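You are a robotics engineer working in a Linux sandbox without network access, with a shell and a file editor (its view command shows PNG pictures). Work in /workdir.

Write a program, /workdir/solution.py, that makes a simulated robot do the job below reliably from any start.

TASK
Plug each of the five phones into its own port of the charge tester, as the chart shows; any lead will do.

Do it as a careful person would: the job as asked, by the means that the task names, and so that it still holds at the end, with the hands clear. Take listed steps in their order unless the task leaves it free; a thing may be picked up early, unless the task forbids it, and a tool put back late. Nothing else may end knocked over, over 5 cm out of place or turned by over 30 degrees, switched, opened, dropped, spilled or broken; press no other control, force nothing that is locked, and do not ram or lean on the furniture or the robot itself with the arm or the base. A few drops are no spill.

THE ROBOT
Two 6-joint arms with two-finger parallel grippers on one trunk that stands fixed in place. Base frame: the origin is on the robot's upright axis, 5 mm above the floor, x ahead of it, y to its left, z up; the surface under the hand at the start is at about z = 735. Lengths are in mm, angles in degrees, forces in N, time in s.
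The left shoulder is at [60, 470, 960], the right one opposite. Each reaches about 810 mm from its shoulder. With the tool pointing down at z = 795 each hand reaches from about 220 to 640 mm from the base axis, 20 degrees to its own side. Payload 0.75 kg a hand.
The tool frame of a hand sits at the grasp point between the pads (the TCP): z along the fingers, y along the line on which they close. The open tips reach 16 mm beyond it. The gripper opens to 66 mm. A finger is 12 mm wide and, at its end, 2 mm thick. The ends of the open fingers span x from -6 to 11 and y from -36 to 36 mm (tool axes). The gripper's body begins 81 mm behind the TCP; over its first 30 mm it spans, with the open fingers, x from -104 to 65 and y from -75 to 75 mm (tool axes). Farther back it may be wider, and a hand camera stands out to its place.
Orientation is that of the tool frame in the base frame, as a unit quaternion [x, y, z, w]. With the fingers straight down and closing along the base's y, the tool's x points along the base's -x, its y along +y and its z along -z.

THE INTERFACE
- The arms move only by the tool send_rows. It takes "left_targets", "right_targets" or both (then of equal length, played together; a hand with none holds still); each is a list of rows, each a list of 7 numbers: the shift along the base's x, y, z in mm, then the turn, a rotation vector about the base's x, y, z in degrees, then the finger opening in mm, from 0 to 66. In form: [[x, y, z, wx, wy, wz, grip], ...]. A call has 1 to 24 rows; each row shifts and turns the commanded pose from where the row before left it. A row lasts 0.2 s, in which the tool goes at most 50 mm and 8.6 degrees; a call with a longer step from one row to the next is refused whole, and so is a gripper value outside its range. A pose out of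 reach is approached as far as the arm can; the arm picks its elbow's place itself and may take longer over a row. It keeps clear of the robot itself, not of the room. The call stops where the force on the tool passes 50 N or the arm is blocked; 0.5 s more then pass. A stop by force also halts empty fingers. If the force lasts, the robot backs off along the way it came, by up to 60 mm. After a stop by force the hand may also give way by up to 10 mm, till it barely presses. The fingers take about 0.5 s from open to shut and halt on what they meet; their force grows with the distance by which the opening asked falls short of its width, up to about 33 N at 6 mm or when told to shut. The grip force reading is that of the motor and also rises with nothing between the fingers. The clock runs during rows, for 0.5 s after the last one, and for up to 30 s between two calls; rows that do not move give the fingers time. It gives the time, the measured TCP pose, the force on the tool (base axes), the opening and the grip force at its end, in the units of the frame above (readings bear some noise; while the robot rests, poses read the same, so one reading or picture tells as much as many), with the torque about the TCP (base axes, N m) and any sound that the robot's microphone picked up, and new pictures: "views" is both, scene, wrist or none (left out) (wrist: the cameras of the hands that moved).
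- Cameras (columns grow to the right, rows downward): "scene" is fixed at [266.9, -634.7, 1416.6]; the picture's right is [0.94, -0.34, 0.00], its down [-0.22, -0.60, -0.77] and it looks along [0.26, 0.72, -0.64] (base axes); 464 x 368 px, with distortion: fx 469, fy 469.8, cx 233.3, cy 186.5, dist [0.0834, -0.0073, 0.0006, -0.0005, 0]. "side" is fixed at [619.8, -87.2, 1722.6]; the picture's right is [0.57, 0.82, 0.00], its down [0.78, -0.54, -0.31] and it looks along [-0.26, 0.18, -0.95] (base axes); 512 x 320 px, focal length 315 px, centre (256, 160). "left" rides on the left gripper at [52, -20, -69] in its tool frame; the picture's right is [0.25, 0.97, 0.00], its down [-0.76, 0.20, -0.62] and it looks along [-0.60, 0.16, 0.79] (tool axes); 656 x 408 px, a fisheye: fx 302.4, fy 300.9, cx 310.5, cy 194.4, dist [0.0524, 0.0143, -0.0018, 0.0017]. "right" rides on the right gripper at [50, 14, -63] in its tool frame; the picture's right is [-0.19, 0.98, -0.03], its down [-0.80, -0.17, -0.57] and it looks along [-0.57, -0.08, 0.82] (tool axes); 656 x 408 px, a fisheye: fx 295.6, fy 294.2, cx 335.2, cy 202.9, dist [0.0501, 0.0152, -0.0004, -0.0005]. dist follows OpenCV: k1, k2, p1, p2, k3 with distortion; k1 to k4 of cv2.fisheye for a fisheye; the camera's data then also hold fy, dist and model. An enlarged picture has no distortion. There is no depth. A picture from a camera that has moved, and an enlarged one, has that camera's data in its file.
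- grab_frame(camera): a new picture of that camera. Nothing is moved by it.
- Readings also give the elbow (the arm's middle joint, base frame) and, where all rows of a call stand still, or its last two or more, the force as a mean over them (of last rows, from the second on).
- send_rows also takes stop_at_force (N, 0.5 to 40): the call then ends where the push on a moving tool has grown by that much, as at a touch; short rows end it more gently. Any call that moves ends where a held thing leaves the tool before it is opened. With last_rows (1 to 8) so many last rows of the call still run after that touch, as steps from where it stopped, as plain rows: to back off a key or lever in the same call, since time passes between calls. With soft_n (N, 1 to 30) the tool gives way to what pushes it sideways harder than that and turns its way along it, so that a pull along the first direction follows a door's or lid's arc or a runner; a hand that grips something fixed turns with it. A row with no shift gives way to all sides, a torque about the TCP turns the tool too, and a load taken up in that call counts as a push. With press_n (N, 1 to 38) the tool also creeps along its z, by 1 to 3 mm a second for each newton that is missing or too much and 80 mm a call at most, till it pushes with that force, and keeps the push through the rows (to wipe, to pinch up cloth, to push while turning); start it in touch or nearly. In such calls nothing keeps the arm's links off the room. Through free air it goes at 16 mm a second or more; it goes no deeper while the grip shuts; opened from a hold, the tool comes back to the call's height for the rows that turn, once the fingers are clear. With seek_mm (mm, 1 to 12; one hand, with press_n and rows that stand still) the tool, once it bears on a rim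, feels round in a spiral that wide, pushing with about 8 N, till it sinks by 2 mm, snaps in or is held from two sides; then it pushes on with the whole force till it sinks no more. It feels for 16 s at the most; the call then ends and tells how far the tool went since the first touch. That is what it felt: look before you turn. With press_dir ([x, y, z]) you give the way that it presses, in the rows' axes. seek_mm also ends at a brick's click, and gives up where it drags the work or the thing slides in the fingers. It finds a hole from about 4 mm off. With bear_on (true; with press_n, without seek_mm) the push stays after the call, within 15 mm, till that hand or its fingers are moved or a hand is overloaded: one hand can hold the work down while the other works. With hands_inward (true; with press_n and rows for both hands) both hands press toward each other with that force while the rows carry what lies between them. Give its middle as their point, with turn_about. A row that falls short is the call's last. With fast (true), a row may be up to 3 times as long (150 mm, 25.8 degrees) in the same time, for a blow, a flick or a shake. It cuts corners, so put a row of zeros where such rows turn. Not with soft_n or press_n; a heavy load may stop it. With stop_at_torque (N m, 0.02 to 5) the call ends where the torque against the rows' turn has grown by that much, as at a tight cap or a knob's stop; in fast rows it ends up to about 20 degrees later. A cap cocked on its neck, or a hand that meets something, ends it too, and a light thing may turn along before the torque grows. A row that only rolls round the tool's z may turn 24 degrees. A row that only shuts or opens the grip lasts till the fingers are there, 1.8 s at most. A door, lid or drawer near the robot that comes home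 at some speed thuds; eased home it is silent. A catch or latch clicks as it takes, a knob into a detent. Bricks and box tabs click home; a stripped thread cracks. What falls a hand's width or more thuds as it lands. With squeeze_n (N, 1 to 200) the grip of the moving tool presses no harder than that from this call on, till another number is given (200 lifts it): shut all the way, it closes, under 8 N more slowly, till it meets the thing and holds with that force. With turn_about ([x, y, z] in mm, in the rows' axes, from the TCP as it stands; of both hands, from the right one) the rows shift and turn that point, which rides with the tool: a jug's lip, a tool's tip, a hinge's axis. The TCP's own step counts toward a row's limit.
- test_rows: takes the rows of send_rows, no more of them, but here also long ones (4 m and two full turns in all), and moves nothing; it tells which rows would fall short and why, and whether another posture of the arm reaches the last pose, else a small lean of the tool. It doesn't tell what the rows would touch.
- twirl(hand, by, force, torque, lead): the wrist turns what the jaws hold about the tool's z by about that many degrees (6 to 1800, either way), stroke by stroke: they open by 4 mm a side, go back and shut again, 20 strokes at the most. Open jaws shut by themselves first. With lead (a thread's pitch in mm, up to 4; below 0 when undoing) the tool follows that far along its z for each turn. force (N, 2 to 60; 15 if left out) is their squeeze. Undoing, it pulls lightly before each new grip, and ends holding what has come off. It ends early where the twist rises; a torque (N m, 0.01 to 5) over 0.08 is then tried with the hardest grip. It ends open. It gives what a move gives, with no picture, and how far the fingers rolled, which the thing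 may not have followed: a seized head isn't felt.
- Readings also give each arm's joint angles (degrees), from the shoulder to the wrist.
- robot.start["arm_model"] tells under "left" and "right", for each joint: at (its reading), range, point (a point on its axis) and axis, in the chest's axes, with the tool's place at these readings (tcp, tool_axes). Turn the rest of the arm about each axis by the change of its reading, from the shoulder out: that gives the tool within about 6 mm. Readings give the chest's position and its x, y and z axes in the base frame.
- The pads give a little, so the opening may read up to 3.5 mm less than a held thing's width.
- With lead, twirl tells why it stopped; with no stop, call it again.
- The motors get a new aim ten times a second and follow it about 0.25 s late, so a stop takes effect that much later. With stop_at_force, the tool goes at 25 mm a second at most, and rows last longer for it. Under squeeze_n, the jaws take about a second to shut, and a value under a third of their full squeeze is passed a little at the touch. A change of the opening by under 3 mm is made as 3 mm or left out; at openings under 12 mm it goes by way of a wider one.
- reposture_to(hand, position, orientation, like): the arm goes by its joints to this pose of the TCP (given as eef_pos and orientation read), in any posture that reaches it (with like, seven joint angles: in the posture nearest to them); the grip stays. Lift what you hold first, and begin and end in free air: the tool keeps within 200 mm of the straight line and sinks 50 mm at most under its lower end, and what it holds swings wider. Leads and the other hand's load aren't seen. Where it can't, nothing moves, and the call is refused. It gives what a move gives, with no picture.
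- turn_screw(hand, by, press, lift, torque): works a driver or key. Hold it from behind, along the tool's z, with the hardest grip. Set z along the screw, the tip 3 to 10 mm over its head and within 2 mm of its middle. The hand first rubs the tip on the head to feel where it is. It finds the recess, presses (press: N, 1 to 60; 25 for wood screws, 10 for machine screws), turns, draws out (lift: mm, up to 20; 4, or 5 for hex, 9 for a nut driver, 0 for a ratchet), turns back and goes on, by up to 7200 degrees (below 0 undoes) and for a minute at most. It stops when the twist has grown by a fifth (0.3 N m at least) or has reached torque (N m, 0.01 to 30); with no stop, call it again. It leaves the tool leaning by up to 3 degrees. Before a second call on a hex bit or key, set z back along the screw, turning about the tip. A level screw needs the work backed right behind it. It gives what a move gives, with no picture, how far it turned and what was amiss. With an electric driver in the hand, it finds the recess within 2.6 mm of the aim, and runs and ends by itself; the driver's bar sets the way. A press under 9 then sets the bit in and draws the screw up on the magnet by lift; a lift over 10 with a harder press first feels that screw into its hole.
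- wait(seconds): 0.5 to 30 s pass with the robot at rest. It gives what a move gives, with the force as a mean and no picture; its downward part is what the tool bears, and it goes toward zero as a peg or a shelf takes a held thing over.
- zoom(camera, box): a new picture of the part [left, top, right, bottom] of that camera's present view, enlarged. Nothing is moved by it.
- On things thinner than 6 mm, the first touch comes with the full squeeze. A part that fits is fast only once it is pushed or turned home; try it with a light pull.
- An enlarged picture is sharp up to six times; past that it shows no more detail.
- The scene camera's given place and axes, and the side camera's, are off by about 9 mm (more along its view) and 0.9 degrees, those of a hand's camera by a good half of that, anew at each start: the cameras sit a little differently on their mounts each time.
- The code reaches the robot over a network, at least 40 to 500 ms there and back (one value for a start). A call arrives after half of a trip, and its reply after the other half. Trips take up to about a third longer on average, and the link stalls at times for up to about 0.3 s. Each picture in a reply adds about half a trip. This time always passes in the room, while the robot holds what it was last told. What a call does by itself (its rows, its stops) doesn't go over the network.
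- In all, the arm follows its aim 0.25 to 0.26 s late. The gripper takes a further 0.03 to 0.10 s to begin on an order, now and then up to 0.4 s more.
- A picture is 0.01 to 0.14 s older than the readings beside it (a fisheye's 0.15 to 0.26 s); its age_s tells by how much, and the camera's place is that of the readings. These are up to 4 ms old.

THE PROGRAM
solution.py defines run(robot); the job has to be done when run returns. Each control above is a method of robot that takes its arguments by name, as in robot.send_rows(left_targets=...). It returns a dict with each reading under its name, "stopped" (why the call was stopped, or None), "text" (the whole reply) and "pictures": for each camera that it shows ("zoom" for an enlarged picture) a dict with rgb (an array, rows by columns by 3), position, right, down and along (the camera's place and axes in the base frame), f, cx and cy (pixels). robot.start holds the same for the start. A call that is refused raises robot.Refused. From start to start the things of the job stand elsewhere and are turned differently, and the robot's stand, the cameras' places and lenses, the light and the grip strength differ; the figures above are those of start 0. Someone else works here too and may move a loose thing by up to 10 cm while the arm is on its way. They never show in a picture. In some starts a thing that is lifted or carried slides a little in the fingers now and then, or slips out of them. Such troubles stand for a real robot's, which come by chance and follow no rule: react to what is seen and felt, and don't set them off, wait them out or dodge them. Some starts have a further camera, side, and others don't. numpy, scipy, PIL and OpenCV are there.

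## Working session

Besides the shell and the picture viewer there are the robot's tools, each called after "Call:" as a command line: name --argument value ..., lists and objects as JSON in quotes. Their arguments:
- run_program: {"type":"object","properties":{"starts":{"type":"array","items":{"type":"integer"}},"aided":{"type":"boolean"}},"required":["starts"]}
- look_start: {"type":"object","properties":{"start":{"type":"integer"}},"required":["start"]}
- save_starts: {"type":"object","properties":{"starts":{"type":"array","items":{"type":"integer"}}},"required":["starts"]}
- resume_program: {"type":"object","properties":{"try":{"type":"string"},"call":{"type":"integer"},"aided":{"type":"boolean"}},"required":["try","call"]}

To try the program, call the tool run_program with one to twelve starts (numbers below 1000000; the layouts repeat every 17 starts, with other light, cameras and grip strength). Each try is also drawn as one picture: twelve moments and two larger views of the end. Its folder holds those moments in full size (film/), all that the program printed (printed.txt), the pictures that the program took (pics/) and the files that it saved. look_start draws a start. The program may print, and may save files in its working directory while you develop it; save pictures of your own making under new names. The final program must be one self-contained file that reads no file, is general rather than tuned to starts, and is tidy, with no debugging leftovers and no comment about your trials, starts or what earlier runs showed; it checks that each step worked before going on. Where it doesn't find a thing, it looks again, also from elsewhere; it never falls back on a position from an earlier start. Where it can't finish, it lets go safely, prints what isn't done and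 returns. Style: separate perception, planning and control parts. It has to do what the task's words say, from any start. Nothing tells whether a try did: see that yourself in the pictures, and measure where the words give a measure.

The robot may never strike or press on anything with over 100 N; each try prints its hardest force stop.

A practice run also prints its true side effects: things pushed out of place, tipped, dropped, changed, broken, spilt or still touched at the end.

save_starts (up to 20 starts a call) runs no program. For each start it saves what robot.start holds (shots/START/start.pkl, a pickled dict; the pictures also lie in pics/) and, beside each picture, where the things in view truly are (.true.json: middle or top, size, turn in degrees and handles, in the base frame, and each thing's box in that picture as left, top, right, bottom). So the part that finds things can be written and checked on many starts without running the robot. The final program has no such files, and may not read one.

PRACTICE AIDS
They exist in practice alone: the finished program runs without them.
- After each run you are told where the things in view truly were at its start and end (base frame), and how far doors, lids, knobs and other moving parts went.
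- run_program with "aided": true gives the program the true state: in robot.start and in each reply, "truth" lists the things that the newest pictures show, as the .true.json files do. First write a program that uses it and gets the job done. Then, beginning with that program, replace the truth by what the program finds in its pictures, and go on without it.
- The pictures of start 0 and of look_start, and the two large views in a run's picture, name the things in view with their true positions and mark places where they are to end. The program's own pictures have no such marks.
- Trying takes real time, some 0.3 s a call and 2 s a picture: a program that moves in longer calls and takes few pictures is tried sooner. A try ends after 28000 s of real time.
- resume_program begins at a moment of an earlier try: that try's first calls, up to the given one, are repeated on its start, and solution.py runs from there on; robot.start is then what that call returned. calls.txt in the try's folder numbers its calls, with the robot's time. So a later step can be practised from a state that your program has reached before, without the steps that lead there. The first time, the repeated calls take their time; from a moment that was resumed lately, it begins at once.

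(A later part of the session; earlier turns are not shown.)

```bash
cd /workdir && cat src/d_find.py src/e_plan.py
```

```text
# ======================================================================================================================
# Perception: finding things
# ======================================================================================================================

TABLE_GUESS = 737
PHONE_SOCKET_HEIGHT = 39.5
CORD_STEP = 8


class BehindFingers:
    """A shape, less what the fingers hide of it."""

    def __init__(self, shape, frame, view, opening):
        self.shape, self.to_tool, self.fingers = shape, inverse(view.tool) @ frame, Fingers(opening)

    def outline(self, eye):
        points, tangents, weights = self.shape.outline(eye)
        hidden = self.fingers.hide(apply(self.to_tool, eye), apply(self.to_tool, points))
        return points, tangents, weights * np.where(hidden, 0.01, 1)


def in_sight(view, points, opening):
    to_tool = inverse(view.tool)
    return view.shows(points) & ~Fingers(opening).hide(apply(to_tool, view.eye), apply(to_tool, points))


def find_fingers(views, openings):
    """Where the fingers are seen, in the frame in which the tool is thought to be."""
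    sights = [(view, Fingers(opening)) for view, opening in zip(views, openings)]
    for view in views:
        view.camera = inverse(view.tool) @ view.camera
    rough = align(sights, np.eye(4), [5, 5, 5, 0, 0, 0, 0], count=500)
    return align(sights, rough.frame, [0.5, 0.5, 0.5, 0.7, 0.7, 0.7, 0])


def find_rims(view, kind, height, headings):
    fits = [align([(view, kind.rim)], frame, [1, 1, 0, 0, 0, 7, 0.07], count=80)
            for frame in scan(view, kind.rim, height, headings, tiles=5, most=20)]
    return [fit for fit in fits if fit.quality > 0.42]


def find_ports(views):
    """Five evenly spaced rims in a row, from left to right, each as (view, place); None if there are none."""
    found = [(view, fit.place) for view in views
             for fit in find_rims(view, WIDE, TABLE_GUESS + Rig.PORT_HEIGHT, [-20, -7, 7, 20])]
    places = np.array([place for _, place in found])
    best, least = None, 7
    for first, last in itertools.permutations(places, 2):
        length = np.linalg.norm(first - last)
        if 3.2 < length / Rig.PORT_PITCH < 5 and first[1] - last[1] > 0.75 * length:
            gaps = np.linalg.norm(np.linspace(first, last, 5)[:, None] - places, axis=2)
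            if gaps.min(1).sum() < least:
                best, least = [found[index] for index in gaps.argmin(1)], gaps.min(1).sum()
    return best


def case_colour(view, frame):
    return np.median(view.colours(apply(frame, grid((0,), (-18, -14, -10, 10, 14, 18), (-2, 0, 2)))), 0)


def find_phones(view, rig):
    """The sockets of phones that lie in line with the ports, each as (place, colour of the case)."""
    found = []
    for fit in find_rims(view, SLIM, rig.table + PHONE_SOCKET_HEIGHT, [heading_of(rig.frame)]):
        behind, across, _ = apply(inverse(rig.frame), fit.place)
        case = case_colour(view, fit.frame)
        mouth = np.median(view.colours(apply(fit.frame, grid((0,), (-3, -1, 1, 3), (-0.7, 0, 0.7)))), 0)
        if abs(behind) < 22 and abs(across) > 100 and case.max() > 1.25 * mouth.max() + 8:
            found.append((fit.place, case))
    return found


def find_socket(view, socket, scale, opening, spread, least=0.7):
    """The fit of a socket near its expected place, or None where too little of it shows."""
    if in_sight(view, apply(socket.frame, socket.kind.rim.lines[0] * 1.2), opening).mean() < least:
        return None
    shape = BehindFingers(socket.kind.rim, socket.frame, view, opening)
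    fit = align([(view, shape)], socket.frame, [0, spread, spread, 0.7, 0, 0, 0.02], scale, count=400)
    return fit if fit.quality > 0.47 else None


def chroma(colour):
    """Hue and saturation as a point in a plane."""
    hue, saturation, _ = cv2.cvtColor(np.float32([[colour]]), cv2.COLOR_RGB2HSV)[0, 0]
    return saturation * np.array([np.cos(np.radians(hue)), np.sin(np.radians(hue))])


def read_chart(view):
    """The colours of the chart's column of five swatches, from the top down; None if it doesn't show."""
    plain = (np.linalg.norm(view.edges(1), axis=2) < 0.25).astype(np.uint8)
    _, labels, stats, middles = cv2.connectedComponentsWithStats(plain, connectivity=4)
    patches = []
    for label in np.flatnonzero((stats[:, 4] > 150) & (stats[:, 4] < 9000)):
        sides = sorted(cv2.minAreaRect(np.argwhere(labels == label))[1])
        if stats[label, 4] > 0.78 * sides[0] * sides[1] and 1.4 * sides[0] < sides[1] < 4.5 * sides[0]:
            patches.append(label)
    down = -unit(view.camera[2, :2])
    best, least = None, 0.1
    for top, bottom in itertools.permutations(patches, 2):
        span = middles[bottom] - middles[top]
        if unit(span) @ down > 0.8:
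            gaps = np.linalg.norm(np.linspace(middles[top], middles[bottom], 5)[:, None] - middles[patches], axis=2)
            column = np.array(patches)[gaps.argmin(1)]
            unevenness = gaps.min(1).max() / np.linalg.norm(span)
            if unevenness < least and stats[column, 4].max() < 2.2 * stats[column, 4].min():
                colours = [np.median(view.rgb[labels == label], 0) for label in column]
                if min(np.linalg.norm(chroma(a) - chroma(b)) for a, b in itertools.combinations(colours, 2)) > 0.1:
                    best, least = colours, unevenness
    return best


def match_colours(swatches, cases):
    """For each swatch, the index of the phone of that colour."""
    costs = [[np.sum((chroma(swatch) - chroma(case)) ** 2) for case in cases] for swatch in swatches]
    return linear_sum_assignment(costs)[1]


@dataclass(eq=False)
class Plug:
    kind: Kind
    colour: str
    frame: np.ndarray
    scale: float
    merit: float = 0
    marks: np.ndarray = None

    @property
    def place(self):
        return self.frame[:3, 3]

    @property
    def half(self):
        return self.kind.plug.half * self.scale

    @property
    def corners(self):
        x, y, z = self.half
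        return apply(self.frame, grid((-x - 5, 0, x + 5), (-y, y), (z,)))

    @property
    def footprint(self):
        x, y, _ = self.half
        return apply(self.frame, grid(np.arange(-x, x + 6), np.linspace(-y, y, 14), (0,)))

    def __str__(self):
        return f"{self.colour} {self.kind.name} plug"


def table_colour(view, place):
    spots = grid(np.arange(-35, 36, 5), np.arange(-35, 36, 5), (-4,)) + place
    colours = view.colours(spots)[view.shows(spots)]
    return np.median(colours[colours.sum(1) >= np.percentile(colours.sum(1), 40)], 0)


def colour_name(colours, table):
    hue, saturation, value = cv2.cvtColor(np.float32([[np.median(colours, 0) / (table + 1)]]), cv2.COLOR_RGB2HSV)[0, 0]
    if saturation < 0.25 or saturation * value < 0.14:
        return "black" if value < 0.63 else "white"
    names = ("red", "orange", "yellow", "green", "blue", "purple", "pink", "red")
    return names[np.searchsorted((12, 40, 75, 202, 242, 305, 345), hue)]


def follow_cord(view, start, heights):
    """Points along the cord that leaves a sleeve's end backwards, at given heights, and how clearly it shows."""
    own = np.median(view.colours(apply(start, grid(np.arange(-4, 8), (-0.5, 0.5), (0,)))), 0)
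    tolerance = 0.45 * np.linalg.norm(table_colour(view, start[:3, 3]) - own) + 22
    turns = np.array([-32, -21, -12, -5, 0, 5, 12, 21, 32])
    paths, headings, merits = start[None, None, :3, 3], np.array([heading_of(start) + 180]), np.zeros(1)
    for height in heights:
        paths, merits = np.repeat(paths, len(turns), 0), np.add.outer(merits, -(turns / 60) ** 2).ravel()
        headings = np.add.outer(headings, turns).ravel()
        along, across, _ = rotation(np.outer(headings, (0, 0, 1)))[:, None].transpose(3, 0, 1, 2)
        pieces = paths[:, -1:] * (1, 1, 0) + (0, 0, height) + along * np.linspace(2, CORD_STEP, 4)[:, None]
        normals = -doubled(unit(view.project(pieces[:, -1]) - view.project(pieces[:, 0])))[:, None]
        rims = [(sample(view.edges(2), view.project(pieces + across * side)) * normals).sum(2) for side in (1.8, -1.8)]
        likeness = np.exp(-np.sum((view.colours(pieces) - own) ** 2, 2) / tolerance ** 2)
        gains = np.where(view.shows(pieces, 6), likeness * (0.1 + 2 * np.minimum(*rims).clip(0)),
                         merits[:, None] / paths.shape[1])
        merits = merits + gains.mean(1)
        best = np.argsort(-merits)
        _, distinct = np.unique(np.c_[pieces[best, -1] // 1.5, headings[best] // 10], axis=0, return_index=True)
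        best = best[np.sort(distinct)[:150]]
        paths, headings, merits = np.concatenate([paths, pieces[:, -1:]], 1)[best], headings[best], merits[best]
    return paths[0], merits[0] / len(heights)


def judge_plug(view, kind, fit, scale):
    """The plug that a fit stands for. Its sleeve tells its colour, since its flat top may mirror the light."""
    x, y, z = kind.plug.half * fit.scale
    table = table_colour(view, fit.place)
    top, sleeve = (colour_name(view.colours(apply(fit.frame, spots)), table)
                   for spots in (grid(np.linspace(3 - x, x - 3, 6), np.linspace(2.5 - y, y - 2.5, 5), (z,)),
                                 grid(-x - np.arange(2, 9), (-0.8, 0, 0.8), (1,))))
    return Plug(kind, sleeve, fit.frame, scale, fit.quality - 0.12 * (top != sleeve) - 0.06 * (sleeve == "white"))


def find_plugs(view, rig, opening, known):
    """The plugs in a view of the table; those that are known are looked for with special care."""
    candidates = []
    for kind in (WIDE, SLIM):
        shape, scale = PlainTopped(kind.plug), rig.scale(kind)
        height = rig.table + kind.plug.half[2] * scale
        guesses = [(frame, 1.5) for frame in scan(view, shape, height, np.arange(-180, 180, 10), scale, 4, 36)]
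        guesses += [(level((*plug.place[:2], height), heading_of(plug.frame)), 3) for plug in known if plug.kind is kind]
        for frame, spread in guesses:
            if not rig.covers(frame[:3, 3]) and in_sight(view, Plug(kind, "", frame, scale).corners, opening).all():
                fit = align([(view, shape)], frame, [spread, spread, 0, 0, 0, 6, 0.015], scale, count=100)
                candidates.append(judge_plug(view, kind, fit, scale))
    plugs = []
    for plug in sorted(candidates, key=lambda plug: -plug.merit):
        if plug.merit > 0.28 and all(np.linalg.norm(plug.place - other.place) > 11 for other in plugs):
            plugs.append(plug)
    return plugs


def find_marks(view, rig, opening):
    """The spots of the table at which something narrow lies, and for each how far it may be a shadow's fringe."""
    shrink = 1.5 * np.linalg.norm(view.on_level(view.centre, rig.table) - view.eye) / view.focal
    image = cv2.GaussianBlur(cv2.resize(view.rgb, None, fx=shrink, fy=shrink, interpolation=cv2.INTER_AREA), (0, 0), 0.7)
    broad, thin = (cv2.getStructuringElement(cv2.MORPH_ELLIPSE, (n, n)) for n in (35, 11))
    ground = cv2.medianBlur(image.astype(np.uint8), 75) + np.float32(1)
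    share = image / np.minimum(cv2.morphologyEx(image, cv2.MORPH_CLOSE, broad) + 1, 1.1 * ground)
    grey = image.mean(2)
    coloured = (share.min(2) < 0.72 * share.max(2)) & (np.ptp(share, axis=2) > 0.15)
    bright = (grey > 1.07 * cv2.morphologyEx(grey, cv2.MORPH_OPEN, thin)) & (grey > 0.97 * ground.mean(2))
    mask = cv2.morphologyEx(np.uint8(coloured | bright | (share.mean(2) < 0.52)), cv2.MORPH_OPEN, np.ones((2, 2)))
    _, labels, stats, _ = cv2.connectedComponentsWithStats(mask)
    rows, columns = np.nonzero(mask & (stats[labels, 4] > 60))
    spots = view.on_level(np.c_[columns, rows] / shrink - 0.5, rig.table + 2)
    keep = in_sight(view, spots, opening - 2) & ~rig.covers(spots, 3)
    return spots[keep], np.where(coloured[rows, columns], 1.3, 3)[keep]


class Bench:
    """What is known of the loose plugs and of all else that lies on the table."""

    def __init__(self, rig):
        self.rig, self.candidates, self.mistaken = rig, [], []
        self.marks, self.watched = np.zeros((0, 3)), []

    def take_in(self, view, opening, place):
        plugs = find_plugs(view, self.rig, opening, self.candidates)
        marks, fringes = find_marks(view, self.rig, opening)
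        for plug in plugs:
            plug.merit -= 0.08 * sum(np.linalg.norm(plug.place - place) < 8 for place in self.mistaken)
            near, to_plug = np.linalg.norm(marks - plug.place, axis=1) < 50, inverse(plug.frame)
            spots = apply(to_plug, marks[near])
            own = np.any([part.hides(apply(to_plug, view.eye) / plug.scale, spots / plug.scale, fringes[near])
                          for part in plug.kind.plug.parts], 0)
            others = [apply(to_plug, other.footprint) for other in plugs if other is not plug and other.merit > 0.4]
            plug.marks = np.vstack([spots[~own], *others])
        self.candidates = plugs + [old for old in self.candidates if not in_sight(view, old.corners, opening).all()
                                   and all(np.linalg.norm(old.place - plug.place) > 11 for plug in plugs)]
        self.marks = np.vstack([self.marks[~in_sight(view, self.marks, opening)], marks[::4]]
                               + [plug.footprint[::2] for plug in plugs])
        self.watched.append(place)

    def is_fresh(self, place):
        """Whether a place was looked at from above since anything was last touched."""
        return any(np.linalg.norm((place - other)[:2]) < 50 for other in self.watched)

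    def loose_plugs(self):
        """The best candidate for each (colour, kind) that is not plugged in."""
        seated = [(socket.lead, socket.kind) for socket in self.rig.sockets]
        return {(plug.colour, plug.kind): plug for plug in sorted(self.candidates, key=lambda plug: plug.merit)
                if (plug.colour, plug.kind) not in seated}


def fit_plug(views, opening, plug, frame, spread):
    return align([(view, BehindFingers(plug.kind.plug, frame, view, opening)) for view in views], frame, spread,
                 plug.scale)


def find_held_plug(view, opening, plug, hold):
    """A held plug's pose in the tool's frame, near the one that it had; None if it doesn't show."""
    best, most = None, 0.33
    for ahead, pitch in ((0, 0), (0, -9), (0, 9), (4, 0), (-4, 0), (0, -20), (0, 20)):
        guess = view.tool @ hold @ pose((ahead, 0, 0), (0, pitch, 0))
        fit = fit_plug([view], opening, plug, guess, [1.2, 0.3, 0.8, 0.8, 2.5, 0.8, 0])
        merit = fit.quality - 0.004 * np.linalg.norm(difference(fit.frame, view.tool @ hold))
        if merit > most:
            best, most = inverse(view.tool) @ fit.frame, merit
        if most > 0.55:
            break
    return best


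class Noseless:
    """The shape of a plug that is plugged in."""

    def __init__(self, shape):
        self.shape = shape

    def outline(self, eye):
        outline = self.shape.outline(eye)
        return tuple(part[outline[0][:, 0] < self.shape.half[0] + 0.2] for part in outline)


def find_seated_plug(view, socket, scale):
    """How far the plug in a socket stands out from its home, or None if there is none."""
    home = socket.frame @ pose((-socket.kind.plug.half[0] * scale, 0, 0))
    fits = [align([(view, Noseless(socket.kind.plug))], home @ pose((-out, 0, 0)), [2, 0.8, 0.25, 1, 1, 1, 0.005], scale)
            for out in (0, 5, 12)]
    best = max(fits, key=lambda fit: fit.quality)
    return best if best.quality > 0.33 else None


# ======================================================================================================================
# Planning
# ======================================================================================================================

LEANS = (28, 22, 34, 16, 38, 10)
BODY_GRIP = -3
SHIFT_COST, FAILURE_COST = 3, 2.5


@dataclass
class Pinch:
    """A way of taking a lying plug: where along it, how wide it is there and how the fingers stand."""
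    plug: Plug
    part: str
    along: float
    width: float
    lean: float
    facing: int = 1

    def tool(self, frame):
        """The tool's pose while it holds the plug in a level pose."""
        return frame @ hand_pose((self.along, 0, -self.plug.half[2]), 90 - 90 * self.facing, self.lean)

    @property
    def gaps(self):
        """The free room for the fingers to the plug's left and right."""
        x, y, _ = self.plug.marks.T
        ahead = (x - self.along) * self.facing
        beside = y[(ahead > -1.5 - 7 * np.tan(np.radians(self.lean + 11))) & (ahead < 10.5)]
        return np.array([np.sort(np.r_[np.abs(beside[beside * side > 0]) - self.width / 2, [16] * 3])[2]
                         for side in (1, -1)])

    @property
    def leeways(self):
        return np.clip((self.gaps - 2.5) / 2, 1.5, 5)

    @property
    def opening(self):
        return self.width + self.leeways.sum()

    def landing(self, table):
        """The tool's pose when the open fingers stand on the table."""
        flat = level((*self.plug.place[:2], table + self.plug.half[2]), heading_of(self.plug.frame))
        return self.tool(flat @ pose((0, self.leeways @ (0.5, -0.5), 0)))

    @property
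    def risk(self):
        return np.interp(self.gaps, (1.5, 3.5, 5.5, 9), (8, 5, 1.3, 0)).sum()


def body_pinches(plug):
    return [Pinch(plug, "body", along, 2 * plug.half[1], lean) for along in (BODY_GRIP, -7, 0) for lean in LEANS]


def any_pinches(plug):
    x, y, _ = plug.half
    parts = (("body", 0, 2 * y), ("sleeve", -x - 7, 5.8), ("nose", x + 7, 2 * plug.kind.plug.nose[1] * plug.scale))
    return [Pinch(plug, part, middle - facing * (5 - lean / 12), width, lean, facing)
            for part, middle, width in parts for facing in (1, -1) for lean in (15, 0, 28, 37)]


def obstacles(rig):
    """Points on the fronts of the tester and the racks, and on the plugs in them."""
    across = np.arange(*rig.span, 6.0)
    behind, height = rig.front(across)
    points = [apply(rig.frame, np.c_[behind, across, rig.table - rig.frame[2, 3] + height * part])
              for part in (0.1, 0.4, 0.7, 1)]
    return np.vstack(points + [apply(socket.frame, grid((-38, -24, -12), (-7, 0, 7), (-4, 4)))
                               for socket in rig.sockets if socket.lead])


def hand_is_clear(tool, opening, points):
    """Whether neither the fingers nor the gripper's body and camera touch any of some points."""
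    fingers = Solid(np.vstack([grid(xs, (-opening / 2 - thick, opening / 2 + thick), (z,))
                               for xs, thick, z in (((-2, 8), 2, 16), ((-13, 14), 15, -14), ((-25, 25), 35, -81))]))
    body = Solid(grid((-104, 75), (-75, 75), (-75, -200)))
    points = apply(inverse(tool), points)
    return min(fingers.distance(points).min(), body.distance(points).min()) > 2


def raised(frame, height):
    return pose((0, 0, height)) @ frame


def distance_to_line(points, start, end):
    part = np.clip((points - start) @ (end - start) / np.sum((end - start) ** 2), 0, 1)
    return np.linalg.norm(points - start - np.outer(part, end - start), axis=1)


@dataclass
class Step:
    """Take a plug, and either plug it into a socket or lay it down in a better pose."""
    cost: float
    arm: object
    pinch: Pinch
    socket: Socket
    rest: np.ndarray = None


class Planner:
    def __init__(self, arms, rig, bench, pairs):
        self.arms, self.rig, self.bench, self.pairs = arms, rig, bench, pairs
        self.failures = collections.Counter()

    def wishes(self):
        """The socket for each loose plug. A lead with one end in is bound; the others go where their way is short."""
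        plugs = self.bench.loose_plugs()
        leads = {socket.lead: pair for pair in self.pairs for socket in pair if socket.lead}
        colours = sorted({colour for colour, _ in plugs} - set(leads))
        pairs = [pair for pair in self.pairs if pair not in leads.values()]

        def way(colour, socket):
            plug = plugs.get((colour, socket.kind)) or plugs.get((colour, WIDE)) or plugs[colour, SLIM]
            return np.sum((plug.place - socket.frame[:3, 3]) ** 2) - 1e6 * plug.merit

        costs = np.reshape([sum(way(colour, socket) for socket in pair) for colour in colours for pair in pairs],
                           (len(colours), len(pairs)))
        leads.update({colours[i]: pairs[j] for i, j in zip(*linear_sum_assignment(costs))})
        return [(plugs[colour, socket.kind], socket) for colour, pair in leads.items() for socket in pair
                if (colour, socket.kind) in plugs]

    def price(self, pinch):
        return pinch.risk + FAILURE_COST * self.failures[str(pinch.plug), pinch.part]

    def arms_for(self, place):
        return sorted(self.arms, key=lambda arm: -arm.side * place[1])

    @functools.cache
    def serves(self, arm, socket, lean):
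        home = socket.frame @ hand_pose((BODY_GRIP - 12, 0, -4), 0, lean)
        return arm.model.reaches(pose(-30 * socket.frame[:3, 0]) @ home, pose(3 * socket.frame[:3, 0]) @ home)

    def takers(self, pinches):
        """Each (arm, pinch) that can be carried out, the safest first."""
        points = obstacles(self.rig)
        for pinch in sorted(pinches, key=lambda pinch: round(2 * self.price(pinch))):
            landing = pinch.landing(self.rig.table)
            if hand_is_clear(landing, pinch.opening, points):
                for arm in self.arms_for(pinch.plug.place):
                    yield arm, pinch, functools.partial(arm.model.reaches, raised(landing, 80), landing)

    def plugging(self, plug, socket):
        for arm, pinch, in_reach in self.takers(body_pinches(plug)):
            if self.serves(arm, socket, pinch.lean) and in_reach():
                return Step(self.price(pinch), arm, pinch, socket)
        return None

    def resting_places(self, plug, socket):
        """Level poses before the rig, each with how cluttered and how far out of the way it is; the best first."""
        rests = []
        ends = [other.frame[:3, 3] for other in self.rig.sockets if other.lead == plug.colour]
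        for spot in apply(self.rig.frame, grid((-85, -110, -135, -160, -185), np.arange(*self.rig.span, 12.0), (0,))):
            spot[2] = self.rig.table + plug.half[2]
            way = np.linalg.norm(spot - plug.place)
            if 25 < way < 350 and all(np.linalg.norm(spot - end) < 350 for end in ends):
                near = self.bench.marks[np.abs(self.bench.marks - spot).max(1) < 45]
                for turn in (0, -20, 20, -45, 45, -80, 80, -120, 120):
                    rest = level(spot, heading_of(socket.frame) + turn)
                    x, y, _ = apply(inverse(rest), near).T
                    clutter = np.exp(-((x + 3) / 20) ** 4 - (y / 21) ** 4).sum()
                    rests.append((np.sqrt(clutter) / 2 + way / 80 + (turn / 40) ** 2, rest))
        return sorted(rests, key=lambda pair: pair[0])

    def can_plug_from(self, rest, plug, socket):
        return any(self.serves(arm, socket, pinch.lean) and arm.model.reaches(
            *(pose(shift) @ pinch.tool(rest) for shift in ((5, -5 * arm.side, 80), (5, -5 * arm.side, 0))))
                   for arm in self.arms for pinch in body_pinches(plug)[:3])

    def shifting(self, plug, socket):
        """Lay a plug where it can be taken for plugging, or failing that, nearer to that."""
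        rests = self.resting_places(plug, socket)
        good = list(itertools.islice((pair for pair in rests if self.can_plug_from(pair[1], plug, socket)), 60))
        for choices in (good, rests[::12]):
            for arm, pinch, in_reach in self.takers(any_pinches(plug)):
                for _, rest in choices if in_reach() else ():
                    if arm.model.reaches(pinch.landing(self.rig.table), raised(pinch.tool(rest), 60), pinch.tool(rest)):
                        return Step(SHIFT_COST + self.price(pinch), arm, pinch, socket, rest)
        return None

    def hindrance(self, plug, socket):
        """How much a plug's cord will be in the way of the loose plugs once it is plugged in."""
        others = np.reshape([other.place[:2] for other in self.bench.loose_plugs().values() if other is not plug], (-1, 2))
        course = [socket.frame[:2, 3], apply(socket.frame, (-90, 0, 0))[:2], apply(plug.frame, (-170, 0, 0))[:2]]
        gaps = np.minimum(distance_to_line(others, *course[:2]), distance_to_line(others, *course[1:]))
        return 2 * np.exp(-(gaps / 28) ** 2).sum()

    def next_step(self):
        options = []
        for plug, socket in self.wishes():
            extra = self.hindrance(plug, socket) + 0.3 * (not self.bench.is_fresh(plug.place)) + 4 * (plug.merit < 0.38)
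            step = self.plugging(plug, socket)
            if step:
                options.append((step.cost + extra, plug, socket, step))
            options.append((SHIFT_COST + min(map(self.price, any_pinches(plug))) + extra, plug, socket, None))
        for _, plug, socket, step in sorted(options, key=lambda option: option[0]):
            step = step or self.shifting(plug, socket)
            if step:
                return step
        return None
```

```bash
cd /workdir && cat src/f_arm.py src/g_survey.py
```

```text
# ======================================================================================================================
# Control: one arm with its gripper and camera
# ======================================================================================================================

def camera_pose(picture):
    frame = pose(picture["position"])
    frame[:3, :3] = Rotation.from_matrix(np.array([picture[key] for key in ("right", "down", "along")]).T).as_matrix()
    return frame


class Arm:
    """Moves a tool to true poses, making up for the sag and the friction of the soft joints."""
    STIFFNESS = np.radians([43, 265, 227, 78, 37, 10.4])
    FRICTION = np.array([0.135, 0.2, 0.48, 0.3, 0.26, 0.28])
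    FRICTION_BY_LOAD = np.array([0, 0.08, 0, 0, 0, 0])
    SAG_BY_LOAD = np.array([0, 0.145, 0.15, 0.8, 0.3, 0])

    def __init__(self, robot, name):
        self.robot, self.name, self.side = robot, name, 1 if name == "left" else -1
        self.chain = Chain(robot.start["arm_model"][name], np.round(robot.start["chest position"]))
        self.model = TrueArm(self.chain)
        self.take_in(robot.start)
        self.command, self.opening, self.parked = self.reading, 66.0, False
        self.learnt = np.zeros((2, 6))
        self.lens = robot.grab_frame(camera=name)["pictures"][name]
        self.given_mount = self.mount = inverse(self.reading) @ camera_pose(self.lens)

    def take_in(self, reply):
        """Note the readings; the pose refines the joint angles, which are rounded coarsely."""
        self.reading = pose(reply[self.name + "_eef_pos"])
        self.reading[:3, :3] = Rotation.from_quat(reply[self.name + "_orientation"]).as_matrix()
        angles = np.array(reply[self.name + "_joint angles"])[Chain.JOINTS]
        self.angles = self.refined(angles, self.reading)
        self.width = reply[self.name + "_gripper_width"]
        self.snapped = "snap" in reply["text"]

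    def refined(self, angles, *readings):
        trust = len(readings) / np.repeat([0.12, 0.06], 3) ** 2
        error = np.mean([difference(reading, self.chain.forward(angles)) for reading in readings], 0)
        jacobian = self.chain.jacobian(angles)
        weighted = jacobian.T * trust
        return angles + np.linalg.solve(weighted @ jacobian + np.eye(6) / 0.03 ** 2, weighted @ error)

    @property
    def tool(self):
        return self.model.tool(self.angles)

    @property
    def aim(self):
        """The joint angles that the motors are told to hold."""
        aim = self.chain.solve(self.command, self.angles)
        return self.angles if aim is None else aim

    def lead(self, angles, direction):
        """How far each motor's aim has to lie ahead of its joint while that moves in a given direction."""
        load = self.chain.weight(angles)
        friction = self.FRICTION + self.FRICTION_BY_LOAD * np.abs(load) + self.learnt[1]
        return direction * friction - self.SAG_BY_LOAD * load + self.learnt[0]

    def send(self, rows, **options):
        self.parked = False
        for first in range(0, len(rows), 24):
            part = [[*map(float, row), float(self.opening)] for row in rows[first:first + 24]]
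            reply = self.robot.send_rows(**{self.name + "_targets": part}, **options)
            snapped = self.snapped and first > 0
            self.take_in(reply)
            self.snapped |= snapped
            if reply["stopped"]:
                self.command = self.chain.forward(self.angles + self.lead(self.angles, 0))
                raise Trouble(f"the {self.name} arm was stopped: {reply['stopped']}")
            for row in part:
                place = self.command[:3, 3] + row[:3]
                self.command = pose(turn=row[3:6]) @ self.command
                self.command[:3, 3] = place

    def drive(self, aims, rest=3):
        """Give the motors one aim after another, then let the arm settle."""
        frames = [self.command] + [self.chain.forward(aim) for aim in aims]
        rows = []
        for before, after in zip(frames, frames[1:]):
            row = difference(after, before)
            count = int(max(np.linalg.norm(row[:3]) / 45, np.linalg.norm(row[3:]) / 8)) + 1
            rows += [row / count] * count
        self.send(rows + [np.zeros(6)] * rest)

    def move(self, *targets, step=25.0):
        """Go through true poses along straight lines, by so many mm a row."""
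        path = self.model.path(self.angles, targets, step)
        if path is None:
            raise Trouble(f"the {self.name} arm cannot reach")
        aims, lead, before = [], self.aim - self.angles, self.angles
        travel = np.zeros(6)
        for angles in path:
            change = angles - before
            travel = np.where(change * travel > 0, travel + change, change)
            lead = np.where(np.abs(travel) > 0.03, self.lead(angles, np.sign(travel)), lead)
            aims.append(angles + lead)
            before = angles
        self.drive(aims)
        miss = np.clip(path[-1] - self.angles, -0.3, 0.3) * (np.abs(travel) > 0.3)
        self.learnt += 0.15 * np.array([miss, miss * np.sign(travel)])

    def grip(self, opening):
        self.opening = opening
        self.send([np.zeros(6)] * 3)

    def park(self):
        """Rise, go aside and tell the robot the commanded pose afresh, since rows can only shift it."""
        rest = pose((340, self.side * 380, 1040)) @ DOWN
        self.send([(-5, self.side * 5, 25, 0, 0, 0)] * int(np.ceil((900 - self.tool[2, 3]) / 25)))
        if self.model.path(self.angles, [rest], 35):
            self.move(rest, step=35)
        self.take_in(self.robot.reposture_to(hand=self.name, position=rest[:3, 3].tolist(), orientation=[0, 1, 0, 0],
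                                             like=self.robot.start[self.name + "_joint angles"]))
        self.command, self.parked = rest, True

    def look(self, place, half):
        """An enlarged view of the square round a place that spans 2 * half pixels of the fisheye picture."""
        x, y, z = apply(inverse(self.tool @ self.mount), place)
        angle = np.arctan2(np.hypot(x, y), z)
        bent = angle * np.polyval([*self.lens["dist"][::-1], 1], angle ** 2) * unit(np.array([x, y]))
        middle = bent * (self.lens["f"], self.lens["fy"]) + (self.lens["cx"], self.lens["cy"])
        u, v = (int(n) for n in np.clip(middle, half, np.array(self.lens["rgb"].shape[1::-1]) - half))
        picture = self.robot.zoom(camera=self.name, box=[u - half, v - half, u + half, v + half])["pictures"]["zoom"]
        self.angles = self.refined(self.angles, camera_pose(picture) @ inverse(self.given_mount))
        return View(picture, self.tool @ self.mount, self.tool)



class Glide:
    """Advances a tool along a line. No joint rests or turns back on the way, so its friction stays taken up, and
    what the tool is off at one halt can be made up for on the way to the next."""
    LEAST_RATE = np.array([0.012, 0.015, 0.025, 0.04, 0.04, 0.04])

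    def __init__(self, arm, way, spot=CORNER):
        self.arm, self.way, self.spot = arm, np.array(way, float), spot
        self.trim, self.push = np.zeros(6), np.zeros(6)

    def solve(self, target, distance):
        angles = self.arm.model.solve(pose(self.way * distance) @ target, self.arm.angles)
        if angles is None:
            raise Trouble(f"the {self.arm.name} arm cannot reach")
        return angles

    def run(self, target, distance, direction, rows, push):
        goal = self.solve(target, distance) + self.extra * min(distance, 0)
        aims = np.linspace(self.goal + self.push, goal + push, rows + 1)[1:]
        self.goal, self.push = goal, push
        self.arm.drive(aims + self.arm.lead(goal, direction * self.signs) + self.trim)

    def back_off(self, target, distance, rows=4):
        """Take up a place so far short of a pose."""
        rates = self.solve(target, 0) - self.solve(target, -1)
        self.signs = np.where(rates < 0, -1, 1)
        self.extra = self.signs * np.maximum(self.LEAST_RATE - np.abs(rates), 0)
        self.goal = self.arm.angles
        self.run(target, -distance, -1, rows, 0)

    def advance(self, target, distance, rows=4, force=0):
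        """Go on to so far beyond a pose, and push with a force (N) on what is met there."""
        torque = np.degrees(self.arm.chain.jacobian(self.arm.angles, self.spot)[:3]).T @ self.way * force / 1000
        self.run(target, distance, 1, rows, torque / Arm.STIFFNESS)

    def correct(self, share):
        self.trim += share * (self.goal - self.arm.angles)


# ======================================================================================================================
# Control: looking round
# ======================================================================================================================

def calibrate_camera(arm):
    """Find the camera's true place on the hand from how it sees the fingers."""
    for x, y in ((300, 120), (260, 200), (340, 60), (240, 100)):
        arm.move(hand_pose((x, arm.side * y, TABLE_GUESS + 120), 0, 0))
        views, openings = [], []
        for opening in (26, 60):
            arm.grip(opening)
            views.append(arm.look(apply(arm.tool, (2, 0, 10)), 80 + opening))
            openings.append(arm.width)
        fit = find_fingers(views, openings)
        if fit.quality > 0.4:
            arm.mount, arm.opening = inverse(fit.frame) @ arm.mount, 66
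            return
    raise Trouble(f"the {arm.name} camera does not make out its fingers")


def face(arm, place, heading, back, up, lean):
    """Bring the hand before a place, or as near to that as the arm reaches."""
    outward = np.degrees(np.arctan2(*(place - arm.chain.points[0])[1::-1]))
    for farther, part, less in ((0, 0, 0), (0, 0, 15), (0, 0.25, 0), (30, 0.3, 0), (60, 0.5, 0), (100, 0.65, 0),
                                (150, 0.8, 0), (200, 0.85, 0), (260, 0.9, 0)):
        turned = heading + part * (outward - heading)
        stance = apply(level(place, turned), (-back - farther, 0, min(up + 0.4 * farther + 50 * part, 170)))
        target = hand_pose(stance, turned, lean - less)
        if arm.model.reaches(target):
            return arm.move(target)
    raise Trouble(f"the {arm.name} arm gets no view of {np.round(place)}")


def seek_tester(arms):
    """A first guess of the rig, from wherever one of the hands sees its ports."""
    for (x, y, heading), arm in itertools.product(((370, 70, 0), (390, 210, 10), (440, 80, -15), (310, 60, 0)), arms):
        arm.move(hand_pose((x, arm.side * y, TABLE_GUESS + 195), arm.side * heading, 38))
        ahead = level(arm.tool[:3, 3] * (1, 1, 0), arm.side * heading)
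        ports = find_ports([arm.look(apply(ahead, (170, across, TABLE_GUESS + 40)), 110) for across in (-150, 0, 150)])
        arm.park()
        if ports:
            return Rig([each.model for each in arms], ports[0][1], ports[-1][1])
    raise Trouble("the tester's ports are nowhere to be seen")


def sight_ports(arm, rig):
    """Show an arm that is not yet calibrated all five ports, so that it cannot take one for another."""
    for stance in ((130, 140, 30), (170, 150, 38), (110, 100, 33)):
        face(arm, rig.frame[:3, 3], heading_of(rig.frame), *stance)
        ports = find_ports([arm.look(rig.frame[:3, 3], 120)])
        if ports:
            for socket, (view, place) in zip(rig.ports, ports):
                rig.note(arm, view, socket, place)
            return rig.adjust()
    raise Trouble(f"the {arm.name} camera does not find the tester's ports")


def sight_sockets(arm, rig, place, spread):
    view = arm.look(place, 100)
    for socket in rig.sockets:
        fit = find_socket(view, socket, rig.scale(socket.kind), arm.width, spread)
        if fit:
            rig.note(arm, view, socket, fit.place)
    rig.adjust()


def sight_phones(arm, rig, colours, stance):
    for across in arm.side * np.array([140, 220, 300]):
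        place = apply(rig.frame, (0, across, 0))
        face(arm, place, heading_of(rig.frame), *stance)
        view = arm.look(place, 110)
        for spot, colour in find_phones(view, rig):
            known = [phone for phone in rig.phones if np.linalg.norm(phone.frame[:3, 3] - spot) < 50]
            if not known:
                phone = rig.add_phone(apply(inverse(rig.frame), spot)[1])
                colours[phone] = colour
                rig.note(arm, view, phone, spot)
        rig.adjust()


def survey(arms):
    """Find the ports and the phones with their colours, and calibrate both arms on them."""
    rig, colours = seek_tester(arms), {}
    arms = sorted(arms, key=lambda arm: -arm.side * rig.frame[1, 3])
    for arm in arms:
        calibrate_camera(arm)
        sight_ports(arm, rig)
        for turn, back, up, lean, spread in ((-20, 100, 90, 35, 6), (10, 80, 70, 22, 5), (-30, 60, 35, 30, 4),
                                             (0, 50, 20, 35, 3)):
            place = apply(rig.frame, (0, arm.side * 16, 0))
            face(arm, place, heading_of(rig.frame) + arm.side * turn, back, up, lean)
            sight_sockets(arm, rig, place, spread)
        sight_phones(arm, rig, colours, (85, 85, 22))
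        arm.park()
    for stance, arm in itertools.product(((70, 50, 30), (100, 110, 18)), arms):
        if len(rig.phones) < 5:
            sight_phones(arm, rig, colours, stance)
            arm.park()
    if len(rig.phones) < 5:
        raise Trouble(f"only {len(rig.phones)} phones are to be seen")
    for arm in arms:
        for phone in [phone for phone in rig.phones if apply(inverse(rig.frame), phone.frame[:3, 3])[1] * arm.side > 0]:
            for turn, back, up, lean in ((-20, 60, 70, 12), (15, 45, 20, 30)):
                face(arm, phone.frame[:3, 3], heading_of(rig.frame) + arm.side * turn, back, up, lean)
                sight_sockets(arm, rig, phone.frame[:3, 3], 3)
        arm.park()
    return rig, colours


def sight_chart(arms, rig):
    for (across, height), arm in itertools.product(((60, 290), (180, 250), (-100, 330)), arms):
        place = apply(rig.frame, (220, across, 110))
        face(arm, place, heading_of(rig.frame), 290, height - 150, 55)
        swatches = read_chart(arm.look(place, 130))
        arm.park()
        if swatches:
            return swatches
    raise Trouble("the chart cannot be read")


def look_down(arm, place, height, half):
    """A view of the table round a place, from nearly straight above."""
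    for back, turn in itertools.product((0.3, 0.45, 0.6), (0, 25, 50, -30)):
        heading = -arm.side * turn
        target = hand_pose(apply(level(place, heading), (45 - back * height, 0, height - 80)), heading, 0)
        if arm.model.reaches(target):
            arm.move(target)
            return arm.look(place, half)
    raise Trouble(f"the {arm.name} arm gets no view of {np.round(place)}")
```

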